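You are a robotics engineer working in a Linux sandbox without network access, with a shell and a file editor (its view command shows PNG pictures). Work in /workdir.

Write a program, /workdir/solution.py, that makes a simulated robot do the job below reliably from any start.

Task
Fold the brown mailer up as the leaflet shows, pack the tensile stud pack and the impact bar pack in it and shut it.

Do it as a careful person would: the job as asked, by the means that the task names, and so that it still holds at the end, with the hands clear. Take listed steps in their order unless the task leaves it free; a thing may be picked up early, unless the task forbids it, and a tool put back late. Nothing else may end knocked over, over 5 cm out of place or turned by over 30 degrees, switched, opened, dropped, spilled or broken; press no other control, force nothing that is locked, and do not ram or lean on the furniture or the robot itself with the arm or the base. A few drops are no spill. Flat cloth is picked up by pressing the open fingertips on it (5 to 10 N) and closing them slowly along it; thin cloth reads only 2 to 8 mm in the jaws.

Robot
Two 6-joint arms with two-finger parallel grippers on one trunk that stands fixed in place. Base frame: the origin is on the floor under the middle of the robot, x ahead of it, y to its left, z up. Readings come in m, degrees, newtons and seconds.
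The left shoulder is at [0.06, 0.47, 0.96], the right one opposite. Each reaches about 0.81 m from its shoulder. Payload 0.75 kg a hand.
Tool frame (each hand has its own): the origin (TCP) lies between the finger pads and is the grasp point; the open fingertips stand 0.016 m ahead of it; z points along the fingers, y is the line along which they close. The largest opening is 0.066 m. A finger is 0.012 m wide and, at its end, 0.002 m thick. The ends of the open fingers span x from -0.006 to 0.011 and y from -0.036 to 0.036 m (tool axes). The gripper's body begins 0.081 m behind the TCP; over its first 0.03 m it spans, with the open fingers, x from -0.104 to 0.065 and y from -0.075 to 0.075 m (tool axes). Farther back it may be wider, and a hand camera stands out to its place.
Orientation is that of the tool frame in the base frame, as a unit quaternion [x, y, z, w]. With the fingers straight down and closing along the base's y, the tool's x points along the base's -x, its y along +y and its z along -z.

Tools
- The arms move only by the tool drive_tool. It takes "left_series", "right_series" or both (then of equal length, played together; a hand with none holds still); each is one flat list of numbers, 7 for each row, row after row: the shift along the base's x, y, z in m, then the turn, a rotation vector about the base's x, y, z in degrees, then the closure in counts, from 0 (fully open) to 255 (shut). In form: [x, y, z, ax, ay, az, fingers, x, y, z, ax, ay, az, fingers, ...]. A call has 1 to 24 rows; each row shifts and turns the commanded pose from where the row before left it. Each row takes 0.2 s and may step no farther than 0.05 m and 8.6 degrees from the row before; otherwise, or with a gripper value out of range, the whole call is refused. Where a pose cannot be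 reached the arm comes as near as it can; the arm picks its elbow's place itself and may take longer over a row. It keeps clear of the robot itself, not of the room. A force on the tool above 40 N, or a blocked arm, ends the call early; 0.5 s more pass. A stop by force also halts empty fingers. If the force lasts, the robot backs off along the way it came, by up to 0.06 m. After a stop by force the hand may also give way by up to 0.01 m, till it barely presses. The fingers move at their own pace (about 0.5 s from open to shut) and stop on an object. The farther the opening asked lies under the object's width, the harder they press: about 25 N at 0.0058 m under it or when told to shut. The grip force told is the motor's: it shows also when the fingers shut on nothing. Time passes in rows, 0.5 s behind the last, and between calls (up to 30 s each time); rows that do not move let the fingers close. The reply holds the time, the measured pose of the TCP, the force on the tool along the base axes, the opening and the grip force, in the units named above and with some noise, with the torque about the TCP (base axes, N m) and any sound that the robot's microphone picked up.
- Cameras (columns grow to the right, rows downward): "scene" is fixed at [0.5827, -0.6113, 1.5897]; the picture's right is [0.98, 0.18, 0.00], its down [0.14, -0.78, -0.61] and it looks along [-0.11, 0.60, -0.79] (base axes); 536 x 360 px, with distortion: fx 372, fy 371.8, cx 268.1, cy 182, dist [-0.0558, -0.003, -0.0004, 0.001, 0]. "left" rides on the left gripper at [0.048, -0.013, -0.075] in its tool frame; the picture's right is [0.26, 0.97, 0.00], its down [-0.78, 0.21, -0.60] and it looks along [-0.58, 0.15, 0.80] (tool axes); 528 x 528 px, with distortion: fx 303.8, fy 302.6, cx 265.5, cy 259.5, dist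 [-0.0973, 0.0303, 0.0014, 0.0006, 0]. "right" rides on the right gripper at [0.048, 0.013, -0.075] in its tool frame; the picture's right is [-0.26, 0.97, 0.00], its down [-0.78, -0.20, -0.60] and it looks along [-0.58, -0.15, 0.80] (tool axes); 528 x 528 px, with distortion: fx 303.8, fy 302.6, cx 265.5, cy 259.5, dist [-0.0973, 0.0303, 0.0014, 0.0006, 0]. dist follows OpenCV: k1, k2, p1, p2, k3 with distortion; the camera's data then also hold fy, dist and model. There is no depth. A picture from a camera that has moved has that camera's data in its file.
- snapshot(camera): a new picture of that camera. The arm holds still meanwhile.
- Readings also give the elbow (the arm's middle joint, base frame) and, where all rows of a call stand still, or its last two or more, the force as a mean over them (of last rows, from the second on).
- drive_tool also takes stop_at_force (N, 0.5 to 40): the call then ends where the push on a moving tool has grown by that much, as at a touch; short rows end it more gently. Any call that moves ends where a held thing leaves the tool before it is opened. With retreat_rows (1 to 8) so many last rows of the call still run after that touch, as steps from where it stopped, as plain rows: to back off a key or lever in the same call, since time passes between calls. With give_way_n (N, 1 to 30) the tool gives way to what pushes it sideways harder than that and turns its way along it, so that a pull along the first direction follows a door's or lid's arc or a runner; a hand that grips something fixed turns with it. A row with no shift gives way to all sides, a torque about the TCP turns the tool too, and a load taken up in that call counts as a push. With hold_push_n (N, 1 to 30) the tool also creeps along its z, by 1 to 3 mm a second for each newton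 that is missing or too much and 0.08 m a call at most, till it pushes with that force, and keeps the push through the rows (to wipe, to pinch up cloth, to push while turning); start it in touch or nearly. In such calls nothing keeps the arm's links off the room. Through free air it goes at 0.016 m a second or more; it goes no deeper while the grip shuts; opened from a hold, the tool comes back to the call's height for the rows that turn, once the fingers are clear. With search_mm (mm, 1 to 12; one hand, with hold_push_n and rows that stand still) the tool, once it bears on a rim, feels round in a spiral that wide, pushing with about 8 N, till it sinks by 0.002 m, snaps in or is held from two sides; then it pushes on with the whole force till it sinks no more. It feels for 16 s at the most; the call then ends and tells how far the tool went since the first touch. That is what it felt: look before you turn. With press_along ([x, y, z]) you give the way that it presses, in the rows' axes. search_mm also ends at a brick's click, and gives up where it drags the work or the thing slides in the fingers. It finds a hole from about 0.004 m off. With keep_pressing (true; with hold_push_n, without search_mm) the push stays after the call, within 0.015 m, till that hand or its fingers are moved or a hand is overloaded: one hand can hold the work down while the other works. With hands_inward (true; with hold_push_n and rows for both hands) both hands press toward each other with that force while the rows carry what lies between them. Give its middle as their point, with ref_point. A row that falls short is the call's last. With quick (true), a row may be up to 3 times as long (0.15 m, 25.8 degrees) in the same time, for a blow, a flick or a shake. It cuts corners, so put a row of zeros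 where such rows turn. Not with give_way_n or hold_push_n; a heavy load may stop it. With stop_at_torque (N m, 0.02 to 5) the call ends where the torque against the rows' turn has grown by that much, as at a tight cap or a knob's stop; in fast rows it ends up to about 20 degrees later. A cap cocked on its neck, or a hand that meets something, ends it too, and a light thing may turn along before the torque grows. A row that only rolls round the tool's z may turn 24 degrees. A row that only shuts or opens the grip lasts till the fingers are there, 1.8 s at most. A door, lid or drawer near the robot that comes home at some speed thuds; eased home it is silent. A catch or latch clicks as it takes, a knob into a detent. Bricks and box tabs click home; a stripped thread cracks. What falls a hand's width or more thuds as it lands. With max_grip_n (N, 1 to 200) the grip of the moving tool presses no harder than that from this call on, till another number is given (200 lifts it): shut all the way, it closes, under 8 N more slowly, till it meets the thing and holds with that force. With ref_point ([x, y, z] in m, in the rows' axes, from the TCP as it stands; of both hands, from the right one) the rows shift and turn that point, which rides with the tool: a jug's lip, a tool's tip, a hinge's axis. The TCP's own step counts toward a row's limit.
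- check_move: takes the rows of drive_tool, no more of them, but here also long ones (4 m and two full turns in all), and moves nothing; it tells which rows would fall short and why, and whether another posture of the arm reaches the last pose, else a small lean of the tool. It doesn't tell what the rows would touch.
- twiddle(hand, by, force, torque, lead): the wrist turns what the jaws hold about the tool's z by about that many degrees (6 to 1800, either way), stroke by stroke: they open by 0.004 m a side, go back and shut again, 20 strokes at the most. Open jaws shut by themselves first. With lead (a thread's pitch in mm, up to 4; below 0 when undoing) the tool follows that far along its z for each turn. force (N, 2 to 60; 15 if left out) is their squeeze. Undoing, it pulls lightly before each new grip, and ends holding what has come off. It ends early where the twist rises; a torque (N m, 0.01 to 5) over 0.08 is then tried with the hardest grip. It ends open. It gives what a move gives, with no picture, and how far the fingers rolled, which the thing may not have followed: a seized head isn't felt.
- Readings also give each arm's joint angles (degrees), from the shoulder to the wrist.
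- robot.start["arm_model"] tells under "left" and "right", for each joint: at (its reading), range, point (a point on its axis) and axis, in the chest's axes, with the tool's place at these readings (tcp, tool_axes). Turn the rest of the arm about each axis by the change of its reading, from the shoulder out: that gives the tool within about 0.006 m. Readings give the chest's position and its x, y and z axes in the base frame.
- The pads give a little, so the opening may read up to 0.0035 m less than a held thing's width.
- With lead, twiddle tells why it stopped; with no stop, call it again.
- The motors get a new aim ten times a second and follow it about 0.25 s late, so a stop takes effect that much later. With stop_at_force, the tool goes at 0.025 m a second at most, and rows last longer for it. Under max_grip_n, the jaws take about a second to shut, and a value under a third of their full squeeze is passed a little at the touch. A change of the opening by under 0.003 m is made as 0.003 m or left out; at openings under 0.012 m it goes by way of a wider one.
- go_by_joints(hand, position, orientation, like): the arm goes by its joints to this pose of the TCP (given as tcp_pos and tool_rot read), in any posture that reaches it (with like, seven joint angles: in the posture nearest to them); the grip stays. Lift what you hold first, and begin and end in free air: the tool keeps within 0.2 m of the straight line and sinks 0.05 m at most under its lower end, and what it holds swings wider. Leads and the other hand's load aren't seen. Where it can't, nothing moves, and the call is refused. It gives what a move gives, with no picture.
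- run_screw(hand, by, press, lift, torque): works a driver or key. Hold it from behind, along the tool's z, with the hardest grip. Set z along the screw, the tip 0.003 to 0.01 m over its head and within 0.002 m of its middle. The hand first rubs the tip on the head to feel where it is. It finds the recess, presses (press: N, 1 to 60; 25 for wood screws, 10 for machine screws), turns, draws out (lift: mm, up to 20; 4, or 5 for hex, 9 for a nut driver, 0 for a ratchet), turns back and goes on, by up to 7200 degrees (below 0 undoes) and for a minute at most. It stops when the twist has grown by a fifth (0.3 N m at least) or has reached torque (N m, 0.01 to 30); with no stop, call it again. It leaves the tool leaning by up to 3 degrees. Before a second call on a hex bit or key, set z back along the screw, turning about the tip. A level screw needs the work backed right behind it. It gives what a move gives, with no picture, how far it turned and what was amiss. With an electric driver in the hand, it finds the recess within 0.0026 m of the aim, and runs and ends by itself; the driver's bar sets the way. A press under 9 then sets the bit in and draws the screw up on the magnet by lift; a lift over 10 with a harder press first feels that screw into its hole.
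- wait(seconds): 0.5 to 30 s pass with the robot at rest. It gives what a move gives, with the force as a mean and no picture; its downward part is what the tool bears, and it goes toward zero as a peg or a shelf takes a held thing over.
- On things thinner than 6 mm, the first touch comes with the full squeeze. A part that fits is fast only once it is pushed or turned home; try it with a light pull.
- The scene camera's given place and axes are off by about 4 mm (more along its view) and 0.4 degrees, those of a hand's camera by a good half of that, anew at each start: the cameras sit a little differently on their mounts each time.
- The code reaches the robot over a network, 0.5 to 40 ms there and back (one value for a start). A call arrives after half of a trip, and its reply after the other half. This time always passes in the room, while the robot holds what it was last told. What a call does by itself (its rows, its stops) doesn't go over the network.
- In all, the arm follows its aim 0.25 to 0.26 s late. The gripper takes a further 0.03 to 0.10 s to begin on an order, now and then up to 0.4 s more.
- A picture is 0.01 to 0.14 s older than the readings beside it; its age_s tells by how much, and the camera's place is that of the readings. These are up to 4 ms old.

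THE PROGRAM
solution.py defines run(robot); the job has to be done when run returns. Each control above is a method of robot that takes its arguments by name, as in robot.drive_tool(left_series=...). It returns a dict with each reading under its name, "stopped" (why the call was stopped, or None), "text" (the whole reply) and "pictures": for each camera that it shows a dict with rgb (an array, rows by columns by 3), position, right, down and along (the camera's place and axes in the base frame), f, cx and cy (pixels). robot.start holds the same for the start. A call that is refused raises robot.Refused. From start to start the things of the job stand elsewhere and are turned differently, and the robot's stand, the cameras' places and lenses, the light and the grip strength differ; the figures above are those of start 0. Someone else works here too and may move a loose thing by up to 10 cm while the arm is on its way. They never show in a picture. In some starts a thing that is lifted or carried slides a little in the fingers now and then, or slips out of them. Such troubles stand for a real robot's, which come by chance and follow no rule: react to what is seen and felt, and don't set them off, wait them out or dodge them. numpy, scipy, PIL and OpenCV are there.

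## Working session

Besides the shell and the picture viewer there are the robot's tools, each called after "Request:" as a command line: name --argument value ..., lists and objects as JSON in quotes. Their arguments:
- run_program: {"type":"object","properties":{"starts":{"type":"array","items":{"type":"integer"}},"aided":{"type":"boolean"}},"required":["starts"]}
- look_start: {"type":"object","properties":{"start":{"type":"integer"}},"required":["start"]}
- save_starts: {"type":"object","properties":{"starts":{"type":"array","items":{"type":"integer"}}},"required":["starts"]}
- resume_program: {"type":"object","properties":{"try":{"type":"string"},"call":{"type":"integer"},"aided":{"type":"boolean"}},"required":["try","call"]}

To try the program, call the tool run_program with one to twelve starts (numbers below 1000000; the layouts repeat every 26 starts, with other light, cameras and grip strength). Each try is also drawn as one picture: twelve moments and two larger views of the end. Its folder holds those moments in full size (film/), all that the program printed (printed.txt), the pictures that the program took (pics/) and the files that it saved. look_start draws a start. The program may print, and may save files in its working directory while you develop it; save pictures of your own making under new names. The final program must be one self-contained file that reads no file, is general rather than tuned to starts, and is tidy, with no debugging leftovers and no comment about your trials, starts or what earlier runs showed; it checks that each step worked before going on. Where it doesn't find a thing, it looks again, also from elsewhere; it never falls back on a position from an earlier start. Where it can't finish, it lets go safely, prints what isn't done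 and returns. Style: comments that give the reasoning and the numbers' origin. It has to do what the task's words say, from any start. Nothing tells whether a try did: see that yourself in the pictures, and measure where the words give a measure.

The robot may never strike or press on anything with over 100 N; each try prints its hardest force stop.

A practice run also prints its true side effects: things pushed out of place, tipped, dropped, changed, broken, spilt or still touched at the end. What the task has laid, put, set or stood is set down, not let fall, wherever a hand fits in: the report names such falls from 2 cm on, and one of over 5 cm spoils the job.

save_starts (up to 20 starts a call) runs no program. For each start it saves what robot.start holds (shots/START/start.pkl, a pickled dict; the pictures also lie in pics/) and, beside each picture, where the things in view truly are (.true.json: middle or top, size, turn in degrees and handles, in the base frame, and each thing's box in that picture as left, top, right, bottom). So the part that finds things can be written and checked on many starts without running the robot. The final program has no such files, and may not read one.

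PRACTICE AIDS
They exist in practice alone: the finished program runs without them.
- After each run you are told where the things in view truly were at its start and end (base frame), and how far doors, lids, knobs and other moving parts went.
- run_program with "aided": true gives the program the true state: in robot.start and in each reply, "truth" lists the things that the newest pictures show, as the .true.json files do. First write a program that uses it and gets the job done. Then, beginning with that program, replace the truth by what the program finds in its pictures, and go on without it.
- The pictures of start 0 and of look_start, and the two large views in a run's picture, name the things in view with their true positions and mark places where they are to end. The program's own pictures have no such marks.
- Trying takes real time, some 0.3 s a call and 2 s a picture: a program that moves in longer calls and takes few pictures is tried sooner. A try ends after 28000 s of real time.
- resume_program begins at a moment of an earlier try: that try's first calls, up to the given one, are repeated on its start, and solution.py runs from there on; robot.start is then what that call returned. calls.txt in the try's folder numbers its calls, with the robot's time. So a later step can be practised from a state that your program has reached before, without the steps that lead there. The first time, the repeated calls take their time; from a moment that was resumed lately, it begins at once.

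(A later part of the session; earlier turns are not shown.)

```bash
cd /workdir; cat dev/see.py dev/look.py dev/packs.py
```

```text
def border(poly,step,hole=False):
    """points along a polygon's sides, and their outward normals"""
    poly=np.asarray(poly,float); sg=np.sign(cv2.contourArea(poly.astype(np.float32),True))*(-1 if hole else 1); out=[]
    for a,b in zip(poly,np.roll(poly,-1,0)):
        t=unit(b-a); k=max(1,round(np.linalg.norm(b-a)/step)); out+=[(*(a+(b-a)*(i+.5)/k),0,sg*t[1],-sg*t[0],0) for i in range(k)]
    return np.array(out)
def blank_outline():
    E=[np.c_[e,np.full(len(e),i)] for i,p in enumerate(PANELS.values()) for e in[border(p['poly'],5)]]+[np.c_[e,np.zeros(len(e))] for p in SLOTS for e in[border(p,5,True)]]; E=np.vstack(E)
    E=E[~((abs(E[:,0])>221)&(abs(abs(E[:,1])-32.5)<15))]; return E[:,:3],E[:,3:6],E[:,6].astype(int)
OUTLINE=blank_outline(); SHEET=np.full((700,700),-1,np.int32)
for i_,p_ in [*enumerate(p['poly'] for p in PANELS.values()),*((-1,p) for p in SLOTS)]: cv2.fillPoly(SHEET,[np.round(p_+350).astype(np.int32)],i_)
def lineage(n): return [] if n=='base' else [n]+lineage(PANELS[n]['parent'])
MOVES=np.array([[h in lineage(n) for h in HINGES] for n in NAMES])
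def first_hit(T,eye,D):
    """the nearest panel along each ray, and the multiple of D at which it is met"""
    o=np.einsum('pji,pj->pi',T[:,:3,:3],eye-T[:,:3,3]); d=D@T[:,:3,:3]; t=-o[:,2:]/np.where(abs(d[...,2])<1e-9,1e-9,d[...,2]); uv=np.clip(o[:,None,:2]+t[...,None]*d[...,:2]+350.5,0,699).astype(int)
    t=np.where((t>0)&(SHEET[uv[...,1],uv[...,0]]==np.arange(len(T))[:,None]),t,np.inf); return t.argmin(0),t.min(0)
def finger_mask(cam,mount,w):
    """the pixels that the hand's own fingers leave free"""
    m=np.ones((528,528),np.uint8); E=np.array([(x,y,z) for z,xs,t in((17,(-1,10.5),3),(-12,(-13,16),14),(-48,(-28,24),28),(-75,(-28,24),28)) for x in xs for y in(-1,t)])
    P=(E[:,None,None]+(E-E[:,None])[:,:,None]*np.linspace(0,1,9)[:,None]).reshape(-1,3)+EY*w/2
    for sy in(1,-1):
        Q=ap(inv(mount),P*(1,sy,1)); Q=Q[Q[:,2]>.5*np.hypot(Q[:,0],Q[:,1])]; cv2.fillConvexPoly(m,cv2.convexHull(cam.px(ap(cam.T,Q)).astype(np.int32)),0)
    return cv2.erode(m,np.ones((15,15),np.uint8))
def hue_of(C,tint): return C@tint/(C.mean(-1)+8)
class Outline:
    def likeness(s,inside,outside): return (hue_of(inside,s.tint)-hue_of(outside,s.tint))/s.contrast
class Shape(Outline):
    """a flat rectangle that stands out by its tint, a mix of red, green and blue that is higher inside than outside"""
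    hinges=()
    def __init__(s,size,tint,contrast,T=np.eye(4),lift=0.):
        E=border(np.array([(-1,-1),(1,-1),(1,1),(-1,1)])*size[:2]/2,max(2.5,size[1]/20)); s.P=E[:,:3]+EZ*lift; s.N=E[:,3:]; s.T=T; s.tint=np.array(tint,np.float32); s.contrast=contrast; s.ang={}
    def edges(s,cam,only=None): return ap(s.T,s.P),s.N@s.T[:3,:3].T,np.ones(len(s.P),bool),np.zeros((len(s.P),0,3))
class Label(Shape):
    """a pack's white label on its coloured top"""
    def likeness(s,inside,outside): return np.minimum(np.log((inside.min(-1)+8)/(outside.min(-1)+8))/.5,-hue_of(outside,s.tint)/.3)
class Mailer(Outline):
    hinges=HINGES; tint=np.array([1,-.5,-.5],np.float32); contrast=.16; hidden=()
    def __init__(s,T,ang): s.T=T; s.ang=ang
    def edges(s,cam,only=None):
        """the visible panel edges: points, outward directions square to the line of sight, whether they are on the silhouette, and their motion per degree of each hinge"""
        T=np.array(list(panel_poses(s.T,s.ang).values())); P,N,k=OUTLINE; eye=cam.T[:3,3]
        i=MOVES[k,HINGES.index(only)] if only else ~MOVES[:,[HINGES.index(n) for n in s.hidden]].any(1)[k]; P,N,k=P[i],N[i],k[i]
        R=T[k,:3,:3]; P=np.einsum('nij,nj->ni',R,P)+T[k,:3,3]; N=np.einsum('nij,nj->ni',R,N); up=R[:,:,2]; D=P-eye; far=np.linalg.norm(D,axis=1); out=np.cross(np.cross(N,up),D); out/=np.linalg.norm(out,axis=1)[:,None]+1e-9
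        out*=np.sign((out*N).sum(1))[:,None]; gap=np.maximum(3,2.5*far/cam.K[0,0])[:,None]; (a,ta),(c,tc)=first_hit(T,eye,D-out*gap),first_hit(T,eye,D+out*gap); rim=np.isinf(tc)
        alike=abs((T[c,:3,2]*up).sum(1))>.94; ok=(a==k)&np.isfinite(ta)&(rim|(((tc-1)*far>-6)&~(alike&((tc-1)*far<12))))
        P=P+up*np.sign((out*up).sum(1))[:,None]*THICK/2; axis=np.einsum('hij,hj->hi',T[1:,:3,:3],[PANELS[h]['axis'] for h in HINGES]); at=np.array([ap(t,PANELS[h]['at']) for t,h in zip(T[1:],HINGES)])
        return P[ok],out[ok],rim[ok],np.cross(axis,P[ok,None]-at)*np.radians(MOVES[k[ok]][...,None]*1.)
def smooth(cam):
    if not hasattr(cam,'soft'): cam.soft=cv2.GaussianBlur(cam.rgb.astype(np.float32),(0,0),.7)
    return cam.soft
def in_view(cam,P):
    u=cam.px(P); ok=(u>4).all(-1)&(u<np.array(cam.size)-5).all(-1)&((P-cam.T[:3,3])@cam.T[:3,2]>20)&(P[...,0]>165)
    if cam.free is not None: v=np.clip(u,0,527).astype(int); ok&=cam.free[v[...,1],v[...,0]]>0
    return ok
def sights(shape,cam,only=None):
    """the edges that the camera sees: where, which way is outward in the picture, and pixels outward for each mm of motion"""
    P,N,rim,J=shape.edges(cam,only); ok=in_view(cam,P)
    if len(cam.arms):
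        D=P-cam.T[:3,3]; far=np.linalg.norm(D,axis=1)[:,None]; C=cam.arms[:,:3]-cam.T[:3,3]; t=D@C.T/far; ok&=~((t>0)&(t<far)&((C*C).sum(1)-t*t<cam.arms[:,3]**2)).any(1)
    P,N,rim,J=P[ok],N[ok],rim[ok],J[ok]
    if not len(P): return None
    u=cam.px(P); G=np.stack([cam.px(P+e)-u for e in np.eye(3)],1); along=np.cross(N,shape.T[:3,2] if not shape.hinges else P-cam.T[:3,3]); t=np.einsum('ni,nij->nj',along,G); n=t[:,::-1]*(1,-1)/(np.linalg.norm(t,axis=1)[:,None]+1e-9)
    n*=np.sign(np.einsum('ni,nij,nj->n',N,G,n))[:,None]; g=np.einsum('nij,nj->ni',G,n)
    return dict(u=u,n=n,rim=rim,J=np.c_[g,np.radians(np.cross(P-shape.T[:3,3],g)),np.einsum('nhi,ni->nh',J,g)])
def profiles(shape,cam,span,only=None):
    """looks across each edge, span pixels either way: how much like an edge each place is (0 to 1), and how steep"""
    m=sights(shape,cam,only)
    if m is None: return None
    rim=m['rim'][:,None]; o=np.arange(-span-2.5,span+2.51,.5); C=samp(smooth(cam),m['u'][:,None]+o[:,None]*m['n'][:,None]); L=C.mean(2)+8; tint=C@shape.tint; hue=tint/L
    like=np.where(rim,(hue[:,:-10]-hue[:,10:])/shape.contrast,abs(np.log(L[:,1:-9]/L[:,9:-1]))/.2*(np.minimum(hue[:,:-10],hue[:,10:])>.08))
    steep=np.where(rim,tint[:,4:-6]-tint[:,6:-4],abs(L[:,4:-6]-L[:,6:-4]))/np.maximum(L[:,:-10],L[:,10:])
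    return dict(m,o=o[5:-5],like=np.clip(like,0,1),steep=steep)
def matches(shape,cam,span):
    m=profiles(shape,cam,span)
    if m is None: return None
    g=m['steep']*(m['like']>.5); k=(g*(1-.5*(m['o']/span)**2)).argmax(1); i=np.arange(len(k)); j=np.clip(k,1,g.shape[1]-2); a,b,c=(m['steep'][i,j+d] for d in(-1,0,1))
    m['d']=m['o'][j]+.5*np.clip((a-c)/(2*(a-2*b+c)-1e-9),-1,1); m['ok']=g[i,k]>0; return m
def refine(shape,cams,sigma,spans,loose={}):
    """moves the shape (sigma: spread of x, y, z and the three turns) and its hinges (loose) onto the edges in the pictures; returns the share of edges met"""
    S=np.r_[sigma,[loose.get(h,1e-3) for h in shape.hinges]]+1e-3; x=np.zeros(len(S)); M=[]
    for span in spans:
        M=[m for m in(matches(shape,c,span) for c in cams) if m]
        if not M: shape.count=shape.seen=0; return 0.
        get=lambda k:np.concatenate([m[k] for m in M]); J,d,ok=get('J'),get('d'),get('ok'); w0=ok*np.where(get('rim'),1,.4)/max(1,span/4)**2/4
        dx=np.zeros(len(S))
        for k in range(6):
            w=w0/(1+((d-J@dx)/max(.6,span/(2+k)))**2); H=(J.T*w)@J+np.diag(S**-2); dx=np.linalg.solve(H,(J.T*w)@d-x/S**2)
        x+=dx; shape.T=pose(rot(dx[3:6])@shape.T[:3,:3],shape.T[:3,3]+dx[:3]); shape.ang.update({h:shape.ang[h]+v for h,v in zip(shape.hinges,dx[6:])})
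    e=d-J@dx; shape.met=ok&(abs(e)<1.5); shape.M=M; shape.cov=np.linalg.inv(H); shape.spread=np.sqrt(np.diag(shape.cov)); rim=get('rim'); shape.count=(shape.met&rim).sum(); shape.seen=rim.sum(); return shape.count/max(rim.sum(),20)
def support(shape,cams,only=None,span=1.):
    M=[m for m in(profiles(shape,c,span,only) for c in cams) if m]
    return sum((np.minimum(m['like'],np.clip(m['steep']/np.where(m['rim'],.035,.04)[:,None],0,1)).max(1)-.4).sum() for m in M)
def scan(shape,cams,hinge,lo,hi,step=2.,spread=25.):
    """tries a hinge through a range of angles and keeps the one that the pictures bear out best"""
    t0=shape.ang[hinge]; A=np.arange(lo,hi+.1,step); S=[]
    for t in A: shape.ang[hinge]=t; S.append(support(shape,cams,hinge)-((t-t0)/spread)**2)
    shape.ang[hinge]=A[np.argmax(S)]; return max(S)
def scores(shape,cam,T,margin,most):
    """how well the shape's silhouette, as the camera sees it now, fits the picture at each of the poses T"""
    P,N,rim,_=shape.edges(cam); i=np.where(rim)[0]; i=i[np.linspace(0,len(i)-1,min(most,len(i))).astype(int)]; Q=ap(inv(shape.T),np.stack([P[i]-N[i]*margin,P[i]+N[i]*margin])); S=[]
    for t in np.array_split(T,len(T)//1500+1):
        W=Q.reshape(-1,3)@np.swapaxes(t[:,:3,:3],1,2)+t[:,None,:3,3]; v=samp(smooth(cam),cam.px(W)).reshape(len(t),2,-1,3); ok=in_view(cam,W).reshape(len(t),2,-1).all(1)
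        S.append((np.clip(shape.likeness(v[:,0],v[:,1]),-.5,1)*ok).mean(1))
    return np.concatenate(S)
def search(shape,cam,X,margin,most=160):
    """tries the shape at each row (x, y, yaw) of X"""
    T=np.tile(shape.T,(len(X),1,1)); T[:,:3,:3]=spin(EZ,X[:,2]); T[:,:2,3]=X[:,:2]; S=scores(shape,cam,T,margin,most); shape.T=T[S.argmax()]; return S.max()
def grid(*R): return np.stack(np.meshgrid(*[np.arange(*r) for r in R]),-1).reshape(-1,len(R)).astype(float)
def flat(xy,yaw=3.): return (xy,xy,0,0,0,yaw)
def flat_blank(T): return Mailer(T.copy(),dict.fromkeys(HINGES,0.))
def near(T,xy,step,turn,dturn): return grid((-xy,xy+.1,step),(-xy,xy+.1,step),(-turn,turn+.1,dturn))+(*T[:2,3],yaw_of(T))
def sight_blank(cam,B):
    """the flat blank as a camera of uncertain aim sees it"""
    turns=grid((-10.5,11,1.5),(-10.5,11,1.5),(-12,13,3)); R=Rot.from_rotvec(turns@cam.T[:3,:3].T,degrees=True).as_matrix(); eye=cam.T[:3,3]
    T=np.tile(B,(len(R),1,1)); T[:,:3,:3]=R@B[:3,:3]; T[:,:3,3]=eye+R@(B[:3,3]-eye); S=scores(flat_blank(B),cam,T,8,140)
    for _ in range(4):
        i=S.argmax(); M=flat_blank(T[i]); M.cam=cam; S[(abs(turns-turns[i])<(3.1,3.1,6.1)).all(1)]=-1
        if refine(M,[cam],(20,20,20,4,4,4),(18,12,9,6,4,3,2,2))>.7 and M.count>60: return M
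SIGMA=np.r_[1,1,1,3,3,3,2.5,2.5,2.5,.25,.25,.25,4,4,3,.35,.35]
def calibrate(arms,views,B,spread=(30,30,10,3)):
    """joint offsets, camera mounts and stands of both arms, and the blank's pose, that agree best with all the views"""
    W=[np.linalg.inv(np.linalg.cholesky(M.cov[:6,:6]+np.diag([.4,.4,.4,.1,.1,.1])**2)) for M in views]; n=len(SIGMA)
    def unpack(x): return {h:(v[:6],pose(rot(v[9:12]),v[6:9])@arms[h].HE,pose(p=v[12:15])@about(SH[h],(*v[15:],0))) for h,v in zip(HANDS,(x[:n],x[n:2*n]))},pose(rot(EZ*x[-1])@B[:3,:3],B[:3,3]+x[-4:-1])
    def misfit(x):
        A,X=unpack(x); out=[]
        for M,w in zip(views,W):
            h=M.cam.name; off,mount,stand=A[h]; T=M.cam.T@inv(stand@arms[h].told.fk(M.cam.q+off)@mount)@X; out.append(w@np.r_[(T-M.T)[:3,3],rv(T[:3,:3]@M.T[:3,:3].T)])
        return np.r_[np.concatenate(out),x/np.r_[SIGMA,SIGMA,spread]]
    x=least_squares(misfit,np.zeros(2*n+4),loss='soft_l1',f_scale=2.).x; return *unpack(x),np.linalg.norm(misfit(x)[:6*len(views)].reshape(-1,6),axis=1)
VIEWS=all_orientations(66,11,30); USE_TRUTH=False; RECORD=True
def view_poses(b,h,target,far,floor=80,avoid=None):
    """tool poses from which the camera sees the target in the part of its picture that the fingers leave free, with joint angles and cost"""
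    a=b.A[h]; T=np.concatenate([At(target,VIEWS,pt=ap(a.HE,unit((0,-.3,1))*d)).T for d in far]); T=T[T[:,2,3]>b.B0[2,3]+floor]
    m,q,k=margins(b,h,T,66,card(b.B0,b.ang),avoid=avoid,keep=np.zeros(len(T))); m['body']=np.minimum(m['body'],m['finger'])-20; return T[k],q,penalty(m)
def view_cost(b,cam,focus):
    """how uncertain this view leaves the mailer's pose and the hinges in focus"""
    m=sights(Mailer(b.B0,b.ang),cam)
    if m is None: return 99.
    J=m['J'][:,[0,1,5]+[6+HINGES.index(n) for n in focus]]; var=np.diag(np.linalg.inv((J.T*np.where(m['rim'],1,.2)/9)@J+np.eye(J.shape[1])/25)); return np.log1p(var/np.r_[.3,.3,.05,[.5]*len(focus)])@np.r_[1,1,1,[3]*len(focus)]
def home(b,h,focus=()):
    """the hand waits on its own side, jaws open, looking at the mailer"""
    a=b.A[h]; T,q,c=view_poses(b,h,ap(b.B0,(0,25,35)),(300,370),110); c=c+np.linalg.norm(T[:,:3,3]-PARK[h][:3,3],axis=1)/40+(abs(q-a.qd)*[1,1,1,1,1,.7]).max(1)/50; eyes=(T@a.HE)[:,:3,3]; picks=[]; left=c.copy()
    for _ in range(12):
        i=left.argmin(); picks.append((c[i]+view_cost(b,b.eye(h,T[i]),focus),i)); left[np.linalg.norm(eyes-eyes[i],axis=1)<50]+=3; left[i]=np.inf
    travel(b,h,T[min(picks)[1]],66)
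def track(M,cams,ranges={},loose={},slack=10,either=()):
    """fits the mailer to the pictures; the hinges in ranges may be anywhere within theirs"""
    M.hidden=[n for n in ranges if not either]+[n for e in either for n in e]; refine(M,cams,flat(slack,slack/3),(9,6,4,3),loose); M.hidden=[]
    def borne_out(e): M.ang.update(e); return support(M,cams,next(iter(e)),2.5)
    if either: S=[borne_out(e) for e in either]; log('   either',np.round(S)); M.ang.update(either[np.argmax(S)])
    if either and np.argmax(S): ranges={**ranges,**{n:(t-24,t+24) for n,t in either[np.argmax(S)].items() if n[:3]!='top'}}
    for n in HINGES:
        if n in ranges: scan(M,cams,n,*ranges[n])
    return refine(M,cams,flat(3,1),(4,3,2,2),{**loose,**dict.fromkeys(ranges,5.)})
def glance(b,h):
    """makes sure that the mailer still lies where it was seen"""
    cams=[b.snap(h),b.snap('scene')]; M=Mailer(b.B0.copy(),dict(b.ang)); share=refine(M,cams,flat(4,1.5),(5,3,2),dict.fromkeys(HINGES,1.)); D=inv(b.B0)@M.T
    log(b.n,'glance %.2f'%share,M.count,M.seen,D[:2,3].round(1),round(yaw_of(D),1)); need(M.seen<40 or (share>.3 and np.linalg.norm(D[:2,3])<5 and abs(yaw_of(D))<2.5))
def look(b,hands=HANDS,move=True,slack=10,focus=(),loose={},either=(),**ranges):
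    if move:
        for h in hands: home(b,h,[*ranges,*focus])
    b.take(b.r.wait(seconds=.5)); cams=[b.snap(c) for c in(*hands,'scene')]; M=Mailer(b.B0.copy(),dict(b.ang))
    loose={**{n:2. for n in HINGES if not(n[-1] in b.latched and n[:4]!='wing')},**loose}
    if RECORD: dump((cams,b.B0,b.ang,ranges,loose,slack,b.truth and b.B(),b.true),f'look_{b.n}.pkl')
    if slack>10: search(M,cams[-1],near(M.T,slack,6,slack*.6,3),6)
    share=track(M,cams,ranges,loose,either=either)
    if share<.35:
        log('lost',round(share,2)); M=Mailer(b.B0.copy(),dict(b.ang)); search(M,cams[-1],near(M.T,130,8,48,4),7); share=track(M,cams,ranges,loose,either=either)
    if b.truth: D=inv(b.B())@M.T; log(b.n,'look %.2f'%share,M.count,'err',D[:2,3].round(1),round(yaw_of(D),1),{n:(round(b.true[n]),round(M.ang[n]-b.true[n])) for n in HINGES if n in ranges or abs(M.ang[n]-b.true[n])>3})
    else: log(b.n,'look %.2f'%share,M.count,M.T[:2,3].round(1),round(yaw_of(M.T),1),{n:round(M.ang[n]) for n in HINGES if n in ranges or abs(M.ang[n]-b.ang[n])>2})
    if b.truth and USE_TRUTH:
        bad=[n for n in HINGES if abs(M.ang[n]-b.true[n])>7 and not(n[-1] in b.latched and n[:4]!='wing')]; far=np.linalg.norm(D[:2,3])>4 or abs(yaw_of(D))>2
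        if bad or far: log('RESCUE',bad,far)
        b.ang={**M.ang,**{n:b.true[n] for n in bad}}; b.B0=b.B() if far else M.T
    else: b.B0,b.ang=M.T,M.ang
def find_blank(cam,z):
    M=flat_blank(pose(rot(-45*EZ),(330,100,z))); score=search(M,cam,grid((190,480,11),(-60,330,11),(-130,50,4)),9); return M.T if score>.4 and refine(M,[cam],flat(20),(5,3,2,2))>.4 else None
def find_surroundings(b,cam):
    z=b.B0[2,3]; mat=Shape(V(400,400),(-.5,1,-.5),.12,pose(p=(0,0,z-1.4))); search(mat,cam,near(b.B0,200,10,0,1)*[1,1,0]+[0,0,-45],9,80); search(mat,cam,near(mat.T,20,5,15,3),7,80); refine(mat,[cam],flat(20),(4,3,2))
    board=Shape(V(150,200),(1,-.5,-.5),.16,pose(p=(0,0,z+6.6))); X=grid((350,830,9),(-420,170,9),(0,180,6)); score=search(board,cam,X[ap(inv(mat.T),X*[1,1,0])[:,0]>220],8,60); refine(board,[cam],flat(20),(4,3,2))
    surroundings(b,mat.T,board.T@pose(p=EZ*4)); log('mat',mat.T[:2,3].round(),round(yaw_of(mat.T)),'board %.2f'%score,board.T[:2,3].round(),round(yaw_of(board.T)))
def calibration_views(b,h,n=9):
    """views that differ as much as they can in the joints' angles, in a handy order"""
    T,q,c=view_poses(b,h,ap(b.B0,(-30 if h=='left' else 30,30,0)),(200,260,320),65); c=c+(over(abs(q[:,3]),0,100)+over(q[:,2],0,138)+over(q[:,1],-12,99))/3; D=(T@b.A[h].HE)[:,:3,3]-b.B0[:3,3]; c=c+over(D[:,2]/np.linalg.norm(D,axis=1),.45,1)*50+over(T[:,0,3],190,999)/5; ok=c<c.min()+3; T,q=T[ok],q[ok]; u=q/[25,20,25,40,30,80]; gap=np.linalg.norm(u-u.mean(0),axis=1); picks=[]
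    while len(picks)<n and gap.max()>0:
        i=gap.argmax(); m=sights(flat_blank(b.B0),b.eye(h,T[i])); d=np.linalg.norm(u-u[i],axis=1)
        if m and len(m['u'])>130: picks.append(i); gap=np.minimum(gap,d)
        else: gap[d<.4]=0
    at=b.A[h].qd
    while picks: i=min(picks,key=lambda i:abs(q[i]-at).max()); picks.remove(i); at=q[i]; yield T[i]
def survey(b):
    b.B0=place(330,100,-45); b.sync('left'); b.sync('right'); b.go(**PARK)
    for attempt in range(3):
        cam=b.snap('scene'); B=find_blank(cam,b.B0[2,3]); need(B is not None); b.B0=B; find_surroundings(b,cam); views=[]
        for h in HANDS:
            for T in calibration_views(b,h):
                try: travel(b,h,T,66,60)
                except Stop: continue
                b.take(b.r.wait(seconds=.5)); M=sight_blank(b.snap(h),B)
                if M: views.append(M)
            travel(b,h,PARK[h],66,60)
        cam=b.snap('scene'); M=flat_blank(B); share=refine(M,[cam],flat(3,1),(3,2)); log('views',len(views),'unmoved %.2f'%share,(M.T-B)[:2,3])
        if share>.4 and np.linalg.norm((M.T-B)[:2,3])<3 and all(sum(v.cam.name==h for v in views)>5 for h in HANDS): break
    else: raise Stop()
    known=False; fit,X,e=calibrate(b.A,views,b.B(),(.1,.1,.1,.05)) if known else calibrate(b.A,views,B)
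    if e.max()>6: fit,X,e=calibrate(b.A,[v for v,x in zip(views,e) if x<6],X,*[(.1,.1,.1,.05)]*bool(known))
    log('cal',np.sort(e)[[len(e)//2,-2,-1]].round(1),X[:3,3].round(1),round(yaw_of(X),1),b.truth and (X-b.B())[:3,3].round(1))
    if RECORD: dump((views,b.A,B,b.truth and b.B()),'cal.pkl')
    for h,a in b.A.items(): a.off,a.HE,stand=fit[h]; a.ch=a.told.moved(stand); log('  ',h,a.off.round(1),(ap(stand,SH[h])-SH[h]).round(1),rv(stand[:3,:3]).round(1))
    b.B0=X; refine(M,[cam],(10,10,10,.4,.4,1),(3,2,2)); b.scene=X@inv(M.T)@b.scene; cam.T=b.scene@cam.T0; find_surroundings(b,cam)
KINDS={'tensile stud pack':(V(110,42,17),V(98.5,30.7),(1,-1,0)),'impact bar pack':(V(62,48,17),V(55.8,35.3),(1,0,-1))}; PADS=V(4.5,0,11)
class Pack:
    packed=handy=False; moves=0
    def __init__(s,name,T): s.name=name; s.size=KINDS[name][0]; s.T=T; s.seen=False
    def near_end(s):
        """the pack as it is grasped off its middle, towards the robot"""
        c=copy.copy(s); d=min(s.size[0]/2-16,20); c.T=s.T@pose(p=-EX*d*np.sign(s.T[:3,0]@(s.T[:3,3]-SH['right']))); c.size=s.size+EX*2*d; return c
    def label(s,T=None): return Label(*KINDS[s.name][1:],.3,(s.T if T is None else T).copy(),8.5)
    @property
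    def points(s): return np.stack(np.meshgrid(*[np.linspace(-d/2,d/2,int(d/9)+2) for d in s.size]),-1).reshape(-1,3)
    @property
    def cloud(s): return ap(s.T,s.points)
    @property
    def solid(s): return s.T,s.size/2
def yaw_of(T): return np.degrees(np.arctan2(T[1,0],T[0,0]))
def wrap(a,span=360): return (a+span/2)%span-span/2
LEANS=range(-50,51,5)
def grasp_turn(l,t,f): return rot(EX*t)@rot(EY*l)@frame(-EZ,EY*f)
def standing(b): return [b.things['leaflet']]
def lying(b): return [b.things['board']]+[P.solid for P in b.packs if P.seen and not P.packed]
def finger_room(pack,other):
    """the least room beside the middle of the pack's long sides"""
    P=ap(pack.T,[(x,s*pack.size[1]/2,0) for x in(-12,0,12) for s in(1,-1)]); return min([99]+[gap_box(P,o.T,o.size/2+EZ*99,0).min() for o in other if not o.packed])
def carry_way(b,pack,goal,via,high,gape=66):
    """pick the pack, carry it level at the height high by way of via, and set it on goal; poses are in the base frame"""
    d=wrap(yaw_of(goal)-yaw_of(pack.T),180); C=[((l,t,f),d+k) for l in LEANS for t in(-8,-4,0,4,8) for f in(1,-1) for k in(-180,0,180) if abs(d+k)<200]; w=pack.size[1]
    A=rot(EZ*yaw_of(pack.T)); R0=np.array([A@grasp_turn(*g) for g,_ in C]); R1=np.array([A@grasp_turn(g[0],0,g[2]) for g,_ in C]); turn=np.array([t for _,t in C])
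    l,t=np.array([g[:2] for g,_ in C]).T; cost=(l/25)**2+(t/4)**2+(turn/150)**2
    def at(p,R,w,**k): return At(p,R,w,PADS,B=I4,things=standing(b),**k)
    p=pack.T[:3,3]+np.outer(abs(t)/8,EZ*1.5)-EZ*.5; q=goal[:3,3]-EZ*.5; up=lambda p,z:p*[1,1,0]+EZ*z; R2=spin(EZ,turn)@R1
    S=[at(p,R0,66,back=75),at(p,R0,66,back=30),at(p,R0,gape,cost=cost),at(p+EZ*min(25,high-pack.T[2,3]),R0,w)]
    S+=[at(up(p+(via-p)*u,high),spin(EZ,turn*max(u-.2,0)/.8)@R1,w) for u in(.2,.4,.6,.8,1)]
    return S+[at(up(q,high),R2,w),at(q+EZ*8,R2,w),at(q,R2,w+7),at(q+EZ*24,R2,w+7)]
def overhang(R,n,depth):
    """how far shut fingers, their lowest corner depth under an edge, reach along -n from their tip at the height of that edge"""
    C=R@(CORNERS-TIP).T; D=R@np.array([(u,v,-1) for u in(-.42,.27) for v in(-.39,.39)]).T; low=C[:,2].min(1); rise=(low+depth)[:,None]-C[:,2]
    return np.where(rise>0,-np.minimum(n@C,n@C+(n@D)*rise/np.maximum(D[:,2],.15)),-99).max(1),low
class Nudge:
    """a push on one side of a pack near a corner; it turns the pack about a point beyond its middle"""
    def __init__(s,pack,k,side,end,angle):
        s.pack=pack; s.angle=angle; p=pack.T[:3,3]; s.n=pack.T[:3,k]*side; u=pack.T[:3,1-k]*end; arm=pack.size[1-k]/2-11; radius=.5*np.hypot(*pack.size[:2])
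        s.point=p+u*arm+s.n*pack.size[k]/2+EZ*pack.size[2]/2; s.centre=p-u*radius**2/arm; s.axis=np.cross(s.n,u)
    def X(s,share=1.): return about(s.centre,s.axis*s.angle*share)
    @property
    def result(s): return s.X()@s.pack.T
    def way(s,b):
        R=ANY[ANY[:,2,2]<-np.cos(np.radians(55))]
        def at(share,gap=0,up=0):
            X=s.X(share); n=X[:3,:3]@s.n; depth=np.interp(R[:,:,2]@n,(.4,.8),(10,5)); out,low=overhang(R,n,depth)
            return At(ap(X,s.point)+np.outer(out+gap,n)+np.outer(up-depth-low,EZ),R,B=I4,things=standing(b),cost=(1+R[:,2,2])*3,f=b.B0[:3,:3].T@(-2*EZ-1.5*n)*(gap==0))
        return [at(0,1,55),at(0,4,16),at(0,4),*[at(u) for u in(0,.25,.5,.75,1)],at(1,3,16),at(1,1,55)]
def grasp_costs(b,p,yaw,things,tilts=(0,)):
    """cost of each lean and flip of the grasp, for packs lying at these places"""
    G=np.array([grasp_turn(l,t,f) for l in LEANS for f in(1,-1) for t in tilts]); R=spin(EZ,np.asarray(yaw,float))[:,None]@G; T=np.tile(I4,(*R.shape[:2],1,1)); T[...,:3,:3]=R; T[...,:3,3]=p[:,None]-R@PADS+EZ*10
    T=T.reshape(-1,4,4); c=np.full(len(T),999.); i=np.where(Reach(b.R.ch)(T)[3]>15)[0]
    if len(i): c[i]=penalty(margins(b,'right',T[i],66,(),(),(),None,things)[0])
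    return (c.reshape(len(p),-1,len(tilts))+(np.array(tilts)/4)**2).min(2)+np.repeat((np.array(LEANS)/35)**2,2)
def free_places(b,pack,p,yaw,solids):
    """which of these places have room for the pack, wholly on the board or wholly off it, and its height there"""
    C=pack.points; C=C[C[:,2]>5]; C=C@np.swapaxes(spin(EZ,np.asarray(yaw,float)),1,2)+p[:,None]; tall=lambda T,h:gap_box(C,T,h+EZ*99,0).min(1)
    on=(abs(ap(inv(b.board),p)[:,:2])<V(75,100)-20).all(1); ok=on|(tall(b.board,V(75,100,0))>8); m=ap(inv(b.mat),p)
    return ok&(m[:,1]>-215)&(m[:,1]<100)&(m[:,0]<560)&np.all([tall(*s)>0 for s in solids],0),np.where(on,756.5,np.where((abs(m[:,:2])<200).all(1),748.5,746.5))
def box_solids(b): return [] if b.ang['back']<60 else [(b.B0,V(100,63,60)),(b.B0@pose(rot(EX*(b.ang['back']+b.ang['lid'])),[0,62,59])@pose(p=[0,86,0]),V(137,86,2))]
def lane(pack):
    """the room that the hand needs where it has to lean far to reach a pack"""
    d=(SH['right']-pack.T[:3,3])*[1,1,0]; far=np.interp(beyond_reach(pack.T),(-50,-20),(0,1)); return pose(frame(EZ,d),pack.T[:3,3]+unit(d)*70*far),V(45,80,0)*far
def as_built(b):
    """the scene as it will be when the packs go in"""
    if len(b.latched)==2: return b
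    c=copy.copy(b); c.B0=place(378,51,-85); c.ang={**dict.fromkeys(HINGES,90.),'lid':-20.,'tuck':0.,'wingL':0.,'wingR':0.}; return c
def regrasp_place(b,pack,goal,other):
    """places that the pack can be carried to now, and from which it can later be carried on to its goal"""
    later=as_built(b); p=np.array([(x,y,752.) for x in range(380,641,20) for y in range(-380,-59,20)]); p=p[np.linalg.norm((p-SH['right'])[:,:2],axis=1)<640]; yaw=np.tile(np.arange(0,180,20.),len(p)); p=np.repeat(p,9,0)
    keep=[(b.B0,V(125,85,0))] if later is b else [(b.B0,V(245,145,0)),(later.B0,V(255,95,0))]; keep.append((later.B0@pose(p=EY*130),V(150,110,0)))
    ok,z=free_places(b,pack,p,yaw,keep+[s for o in other for s in((o.T,o.size/2+V(8,22,0)),lane(o))]); p[:,2]=z; p,yaw=p[ok],yaw[ok]
    if not len(p): return []
    c=np.concatenate([grasp_costs(b,p[i],yaw[i],box_solids(later)) for i in np.array_split(np.arange(len(p)),len(p)//150+1)]); c0=grasp_costs(b,pack.T[None,:3,3],[yaw_of(pack.T)],box_solids(b),(-8,-4,0,4,8))[0]
    both=lambda u:np.minimum((c+u).min(1),(c+u[::-1]).min(1)); total=both(c0)+np.minimum(both(goal),40)+np.linalg.norm(p-pack.T[:3,3],axis=1)/60; out=[]
    while len(out)<6 and total.min()<130:
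        i=total.argmin(); out.append(pose(rot(EZ*yaw[i]),p[i])); total[i]=999; total+=3*(abs(yaw-yaw[i])<1)
    return out
def goal_costs(b,pack,goal,other):
    R=np.array([rot(EZ*yaw_of(goal))@grasp_turn(l,0,f) for l in LEANS for f in(1,-1)]); T=At(goal[:3,3],R,pt=PADS).T
    return penalty(margins(b,'right',T,pack.size[1]+7,np.vstack([card(b.B0,b.ang),*[o.cloud for o in other]]),(),(),None,())[0])
def beyond_reach(T):
    """by how much a pack lies too far out to be grasped; the hand reaches farthest where it can lean along the pack"""
    d=(T[:3,3]-SH['right'])*[1,1,0]; return np.linalg.norm(d)+120*(unit(d)@T[:3,1])**2-728
def best_nudge(b,pack,other):
    options=[]; best=None
    def trouble(T):
        moved=copy.copy(pack); moved.T=T; return max(beyond_reach(T),-60)+sum(3*max(24-finger_room(p,[q]),0) for o in other if not o.packed for p,q in((moved,o),(o,moved)))
    for N in(Nudge(pack,k,side,end,a) for k in(0,1) for side in(1,-1) for end in(1,-1) for a in(12,22,32,45)):
        T=N.result; ok,z=free_places(b,pack,T[None,:3,3],[yaw_of(T)],[(b.B0,V(110,70,0))]); bump=max([0]+[-gap_box(ap(N.X(u),pack.cloud),*o.solid,0).min() for o in other for u in(.5,1)])
        if trouble(T)<trouble(pack.T)-8: options.append((trouble(T)+N.angle/4+2*bump+100*(not ok[0] or abs(z[0]-T[2,3])>5),N))
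    for c,N in sorted(options,key=lambda o:o[0]):
        if best and c>best[0]: break
        W=plan(b,'right',N.way(b),turn=15,strict=False,avoid=(),extra=[o.cloud for o in other])
        if not best or c+b.last/3<best[0]: best=(c+b.last/3,b.last,N,W,b.low)
    return best and best[1:]
def choose_move(b,pack,goal,other):
    """the next thing to do so that the pack gets to its goal in the box"""
    later=as_built(b); goal=later.B0@goal
    def carrying(b,P,G,via,high,rest):
        room=finger_room(P,rest); W=plan(b,'right',carry_way(b,P,G,via,high,66 if room>25 else P.size[1]+10),same=True,strict=False,avoid=(),extra=[o.cloud for o in rest]); return b.last+200*(room<10),b.low,W
    def packing(P): return carrying(later,P,goal,ap(later.B0,[190,-20,0]),b.B0[2,3]+85,other if later is b or pack is b.packs[0] else [])
    def aside(pack,rest,wish,then):
        P=pack.near_end() if beyond_reach(pack.T)>-5 else pack; options=[]
        for G in regrasp_place(b,P,wish-wish.min(),rest):
            c,low,W=carrying(b,P,G,G[:3,3],max(G[2,3],pack.T[2,3])+24,rest)
            if c>80: continue
            moved=copy.copy(pack); moved.T=G; options.append((then(moved),('aside',pack,W,G,c,low)))
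            if options[-1][0]<45: break
        return min(options,key=lambda o:o[0],default=(999,None))
    c,low,W=packing(pack); direct=('in',pack,W,goal,c,low)
    if c<(70 if later is b else 45) or (pack.moves>1 and c<100): return direct
    after,move=aside(pack,other,goal_costs(later,pack,goal,other),lambda P:packing(P)[0])
    if after<min(c-10,100): return move
    if c<100: return direct
    crowded=finger_room(pack,other)<10; push=best_nudge(b,pack,other) if crowded or beyond_reach(pack.T)>-60 else None
    if crowded: push=min(filter(None,(push,best_nudge(b,other[0],[pack]))),key=lambda p:p[0],default=None)
    if (not push or push[0]>100) and not other[0].packed and other[0].moves<2 and np.linalg.norm((pack.T-other[0].T)[:3,3])<160:
        clear=aside(other[0],[pack],np.zeros(2*len(LEANS)),lambda P:0)[1]
        if clear: return clear
    if push and push[0]<200: return 'nudge',push[1].pack,push[2],push[1].result,push[0],push[3]
    return move or direct
```

```bash
cd /workdir; ls runs | tail -14; cat dev/res.py dev/e50.py dev/off.py ed.py; grep -h "ODD" runs/107_*/log.txt | grep -v "heard" | cut -c1-420 | head -24
```

```text
105_start61
106_start54
107_start100
107_start101
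107_start78
107_start83
107_start85
107_start90
107_start91
107_start92
107_start94
107_start96
107_start97
107_start99
def resume(robot):
    import glob,os
    t=robot.start['time']; p=np.array(robot.start['left_tcp_pos'])*1000; found=[]
    for f in glob.glob('/workdir/runs/*/log.txt'):
        for m in re.finditer(r'MARK .* call (\d+) t (\d+)',open(f).read()):
            s=f'{os.path.dirname(f)}/state_{m[1]}.pkl'
            if abs(int(m[2])-t)<3 and os.path.exists(s):
                v=load(s); found.append((np.linalg.norm(v['A']['left'].Tr[:3,3]-p)+np.linalg.norm(v['A']['right'].Tr[:3,3]-np.array(robot.start['right_tcp_pos'])*1000),s))
    d,s=min(found); log('RESUME',s,round(d,2)); b=Bot.__new__(Bot); vars(b).update(load(s)); b.r=robot; b.take(robot.start,0)
    for a in b.A.values(): a.C=a.cmd
    return b
def main(robot):
    b=begin(robot); job(b)
# offline helper: b = Bot on a saved start without a robot
import sys,pickle,json,os,time,numpy as np
os.makedirs('/tmp/dry',exist_ok=True); os.chdir('/tmp/dry')
for f in('geo','bot','plan2','ops','see','look','packs','stage','job'): exec(open(f'/workdir/dev/{f}.py').read())
def log(*a): print(*a)
class Fake: pass
def bot(n=4):
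    r=Fake(); r.start=pickle.load(open(f'/workdir/shots/{n}/start.pkl','rb')); b=Bot(r); b.ang={n:0. for n in HINGES}
    for h,a in b.A.items(): a.qd=Reach(a.ch)(PARK[h][None])[0][0]
    return b
def show(W):
    for w in W:
        z=-w.R[:,2]; print('   ',w.p.round(),'lean',round(np.degrees(np.arccos(z[2]))),'az',round(np.degrees(np.arctan2(z[1],z[0]))),'camx',w.R[:,0].round(1),'q',w.q.round(),w.low)
def truth(n):
    T={t['name']:t for t in json.load(open(f'/workdir/shots/{n}/pics/000_scene.true.json'))['things']}; m=T['brown mailer']
    return place(m['centre'][0]*1000,m['centre'][1]*1000,m['yaw']),[np.array(T[k]['centre'])*1000 for k in('tensile stud pack','impact bar pack')],T
def cost(b,h,S,**k): plan(b,h,S,'',avoid=(),strict=False,**k); return round(b.last)
def world(b,n):
    B,packs,T=truth(n); b.B0=B; surroundings(b,pickle.load(open('/workdir/dev/mats.pkl','rb'))[n%26],pose(rot(EZ*T['tensile stud pack']['yaw']),[*np.mean(packs,0)[:2],752])); return B,packs,T
def sub(f,a,b,n=1):
    s=open('/workdir/dev/'+f).read(); assert s.count(a)>=1,(f,a); open('/workdir/dev/'+f,'w').write(s.replace(a,b) if n==0 else s.replace(a,b,n))
def put(f,name,text):
    """replaces the def or class that begins with name (indentation included) by text"""
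    L=open('/workdir/dev/'+f).read().split('\n'); i=[k for k,l in enumerate(L) if l.startswith(name)]; assert len(i)==1,(f,name,i); i=i[0]; ind=len(name)-len(name.lstrip()); j=i+1
    while j<len(L) and L[j].strip() and len(L[j])-len(L[j].lstrip())>ind: j+=1
    open('/workdir/dev/'+f,'w').write('\n'.join(L[:i]+(text.strip('\n').split('\n') if text else [])+L[j:]))
  ODD 732 ["right hand out of reach, approached as far as the arm can: row 12 (row 12: the arm would meet the robot's body; short by 0.008 m and 4.0 degrees)"]
  ODD 550 ['right hand out of reach, approached as far as the arm can: row 2 (row 2: the arm would meet the other arm; short by 0.019 m and 2.0 degrees)']
  ODD 595 ['right hand out of reach, approached as far as the arm can: row 2 (row 2: the arm would meet the other arm; short by 0.017 m and 2.0 degrees)']
  ODD 619 ['right hand out of reach, approached as far as the arm can: row 2 (row 2: the arm would meet the other arm; short by 0.007 m and 1.0 degrees)']
  ODD 662 ['right hand out of reach, approached as far as the arm can: row 2 (row 2: the arm would meet the other arm; short by 0.004 m and 0.0 degrees)']
  ODD 283 ["right hand out of reach, approached as far as the arm can: row 1 (row 1: the arm would meet the robot's body; short by 0.013 m and 2.0 degrees)"]
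  ODD 286 ["right hand out of reach, approached as far as the arm can: row 1 (row 1: the arm would meet the robot's body; short by 0.005 m and 0.0 degrees)"]
  ODD 531 ['right hand out of reach, approached as far as the arm can: row 2 (row 2: the arm would meet the other arm; short by 0.017 m and 2.0 degrees)']
  ODD 578 ['right hand out of reach, approached as far as the arm can: row 2 (row 2: the arm would meet the other arm; short by 0.016 m and 2.0 degrees)']
  ODD 625 ['right hand out of reach, approached as far as the arm can: row 2 (row 2: the arm would meet the other arm; short by 0.017 m and 2.0 degrees)']
  ODD 21 ["left hand out of reach, approached as far as the arm can: row 5 (row 5: the arm would meet the robot's body; short by 0.002 m and 6.0 degrees)"]
  ODD 236 ["right hand out of reach, approached as far as the arm can: row 1 (row 1: the arm would meet the robot's body; short by 0.005 m and 1.0 degrees)"]
  ODD 239 ["right hand out of reach, approached as far as the arm can: row 1 (row 1: the arm would meet the robot's body; short by 0.013 m and 1.0 degrees)"]
```

```bash
cd /workdir; grep -n -B8 -A8 "ODD 283" runs/107_start96/log.txt | cut -c1-260; echo ------; grep -n -B6 -A8 "ODD 236" runs/107_start99/log.txt | cut -c1-260; echo -----; grep -n -B5 -A4 "ODD 550" runs/107_start78/log.txt | cut -c1-260; grep "^ *283\|^ *282\|^ *286" runs/107_start96/calls.txt | cut -c1-400
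```

```text
80-266 shift l tip [-93.4 -23.2   3.7] err [-1.  -0.1  0.4] P [  1.   -6.  -14.3] r tip [165.3 -18.7   1.8] err [-0.1 -0.3  0.2] P [  2.5  -0.1 -14.2] raw 17 16 box [ 39. -34.   1.] -59.0 0
81-273 look 0.92 583 err [-4.2  1.6] 0.1 {}
82-shifted [-3.12  3.39] -0.9401384584141275
83-plan pry left 0 {}
84-plan heave left 3 {}
85-plan back left 16 {'body': 10}
86-plan hold right 33 {'plate': 0}
87-280 glance 0.92 369 400 [ 0.1 -0.6] -0.2
88:  ODD 283 ["right hand out of reach, approached as far as the arm can: row 1 (row 1: the arm would meet the robot's body; short by 0.013 m and 2.0 degrees)"]
89-FAILED line 1214, in <lambda> line 608, in raise_back line 564, in hold line 566, in press line 538, in to line 537, in go line 226, in go line 208, in drive
90-  ODD 286 ["right hand out of reach, approached as far as the arm can: row 1 (row 1: the arm would meet the robot's body; short by 0.005 m and 0.0 degrees)"]
91-STOPPED line 1214, in <lambda> line 608, in raise_back line 564, in hold line 566, in press line 538, in to line 537, in go line 226, in go line 208, in drive line 728, in run line 1240, in main line 1221, in job line 1210, in step except (Stop,RuntimeError
------
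70-===== back 0
71-plan pry left 0 {}
72-plan heave left 3 {}
73-plan back left 16 {'body': 9}
74-plan hold right 4 {'plate': 11}
75-233 glance 0.94 452 482 [0.4 0.2] 0.1
76:  ODD 236 ["right hand out of reach, approached as far as the arm can: row 1 (row 1: the arm would meet the robot's body; short by 0.005 m and 1.0 degrees)"]
77-FAILED line 1214, in <lambda> line 608, in raise_back line 564, in hold line 566, in press line 538, in to line 537, in go line 226, in go line 208, in drive
78-  ODD 239 ["right hand out of reach, approached as far as the arm can: row 1 (row 1: the arm would meet the robot's body; short by 0.013 m and 1.0 degrees)"]
79-STOPPED line 1214, in <lambda> line 608, in raise_back line 564, in hold line 566, in press line 538, in to line 537, in go line 226, in go line 208, in drive line 728, in run line 1240, in main line 1221, in job line 1210, in step except (Stop,RuntimeError
-----
223-539 lift w=0 l tip [-80.9  -0.1  95.7] err [ 0.2 -0.1  0.5] P [ 1.7  0.3 -2.1] raw 10 15 box [ 2.  3. -0.] -86.0 0 outerL=90.5 topL=10.7 innerL=18.1 front=87.9 back=87.8
224-545 look 0.91 321 err [-1.9 -3.2] 0.8 {'outerL': (42, 0), 'innerL': (12, 3)}
225-plan roll left 53 {'wrist': 8, 'hands': 5, 'body': 7}
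226-548 top w=35 l tip [-73.8   0.9  65.6] err [-0.9  0.9 -0.6] P [-3.2 -3.3  4.6] raw 8 16 box [ 2.  3. -0.] -86.0 0 outerL=89.3 topL=61.4 innerL=26.7 front=88.0 back=87.8
227-549 down w=35 l tip [-64.7   3.1  14.1] err [1.3 3.1 2.1] P [ 0.3 -0.3 -6.3] raw 8 16 box [ 2.  3. -0.] -86.0 0 outerL=88.8 topL=98.3 innerL=53.3 front=88.0 back=87.8
228:  ODD 550 ['right hand out of reach, approached as far as the arm can: row 2 (row 2: the arm would meet the other arm; short by 0.019 m and 2.0 degrees)']
229-FAILED line 1215, in <lambda> line 672, in latch_side line 661, in roll_side line 663, in squeeze_side line 538, in to line 537, in go line 226, in go line 208, in drive
230-  off aim right [ 1. -5.  2.] 0.7 lost
231-   either [-14.  87.]
232-561 look 0.83 450 err [-2.  -4.1] 0.2 {}
282 468.9 s drive_tool
283 469.6 s drive_tool
286 472.8 s drive_tool
```

```bash
cd /workdir; grep -h "ODD" runs/*/log.txt | grep -v "heard" | sed 's/[0-9]\+/N/g' | cut -c1-330 | sort | uniq -c | sort -rn | head -20; grep -h "posture" runs/10[0-7]*/log.txt | cut -c1-400 | head -5;  grep -h "^STOP " runs/10[0-7]*/log.txt | cut -d' ' -f3-9 | sed 's/[0-9]\+/N/g'| sort | uniq -c | sort -rn | head
```

```text
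     50   ODD N ['stops so far: N, the hardest at N N']
     17   ODD N ['stopped in row N (right hand): the force on the tool passed its limit at N N (the readings are from after the stop); the commanded pose is now the measured one']
     12   ODD N ['right hand out of reach, approached as far as the arm can: row N (row N: the arm would meet the other arm; short by N.N m and N.N degrees)']
      8   ODD N ['stopped in row N (right hand): the held thing left the tool; the commanded pose is now the measured one']
      8   ODD N ['stopped in row N (left hand): the force on the tool passed its limit at N N (the readings are from after the stop); the commanded pose is now the measured one']
      6   ODD N ["left hand out of reach, approached as far as the arm can: row N (row N: the arm would meet the robot's body; short by N.N m and N.N degrees)"]
      5   ODD N ["right hand out of reach, approached as far as the arm can: row N (row N: the arm would meet the robot's body; short by N.N m and N.N degrees)"]
      3   ODD N ['stops so far: N, the hardest at N N', 'stopped in row N (left hand): the force on the tool passed its limit at N N (the readings are from after the stop); the commanded pose is now the measured one']
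      3   ODD N ["right hand out of reach, approached as far as the arm can: row N (row N: the arm can't take that pose from this posture; short by N.N m and N.N degrees)"]
      2   ODD N ['stops so far: N, the hardest at N N', 'stopped in row N (right hand): the force on the tool passed its limit at N N (the readings are from after the stop); the commanded pose is now the measured one']
      2   ODD N ['left hand out of reach, approached as far as the arm can: row N (row N: the arm would meet the other arm; short by N.N m and N.N degrees)', 'right hand out of reach, approached as far as the arm can: row N (row N: the arm would meet the other arm; short by N.N m and N.N degrees)']
      1   ODD N ['stopped in row N (right hand): the arm was blocked (hand on something outside); the commanded pose is now the measured one']
      1   ODD N ['stopped in row N (left hand): the held thing left the tool; the commanded pose is now the measured one']
      1   ODD N ['right hand out of reach, approached as far as the arm can: row N (row N: joint N at its end (N is at the shoulder); short by N.N m and N.N degrees)']
      1   ODD N ['left hand out of reach, approached as far as the arm can: row N (row N: the arm would meet the other arm; short by N.N m and N.N degrees)']
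      1   ODD N ['left hand out of reach, approached as far as the arm can: row N (row N: joint N at its end (N is at the shoulder); short by N.N m and N.N degrees)']
  ODD 552 ["right hand out of reach, approached as far as the arm can: row 1 (row 1: the arm can't take that pose from this posture; short by 0.0 m and 5.0 degrees)"]
  ODD 550 ["right hand out of reach, approached as far as the arm can: row 1 (row 1: the arm can't take that pose from this posture; short by 0.0 m and 3.0 degrees)"]
     15 stopped in row N (right hand): the
     13 stopped in row N (left hand): the
```

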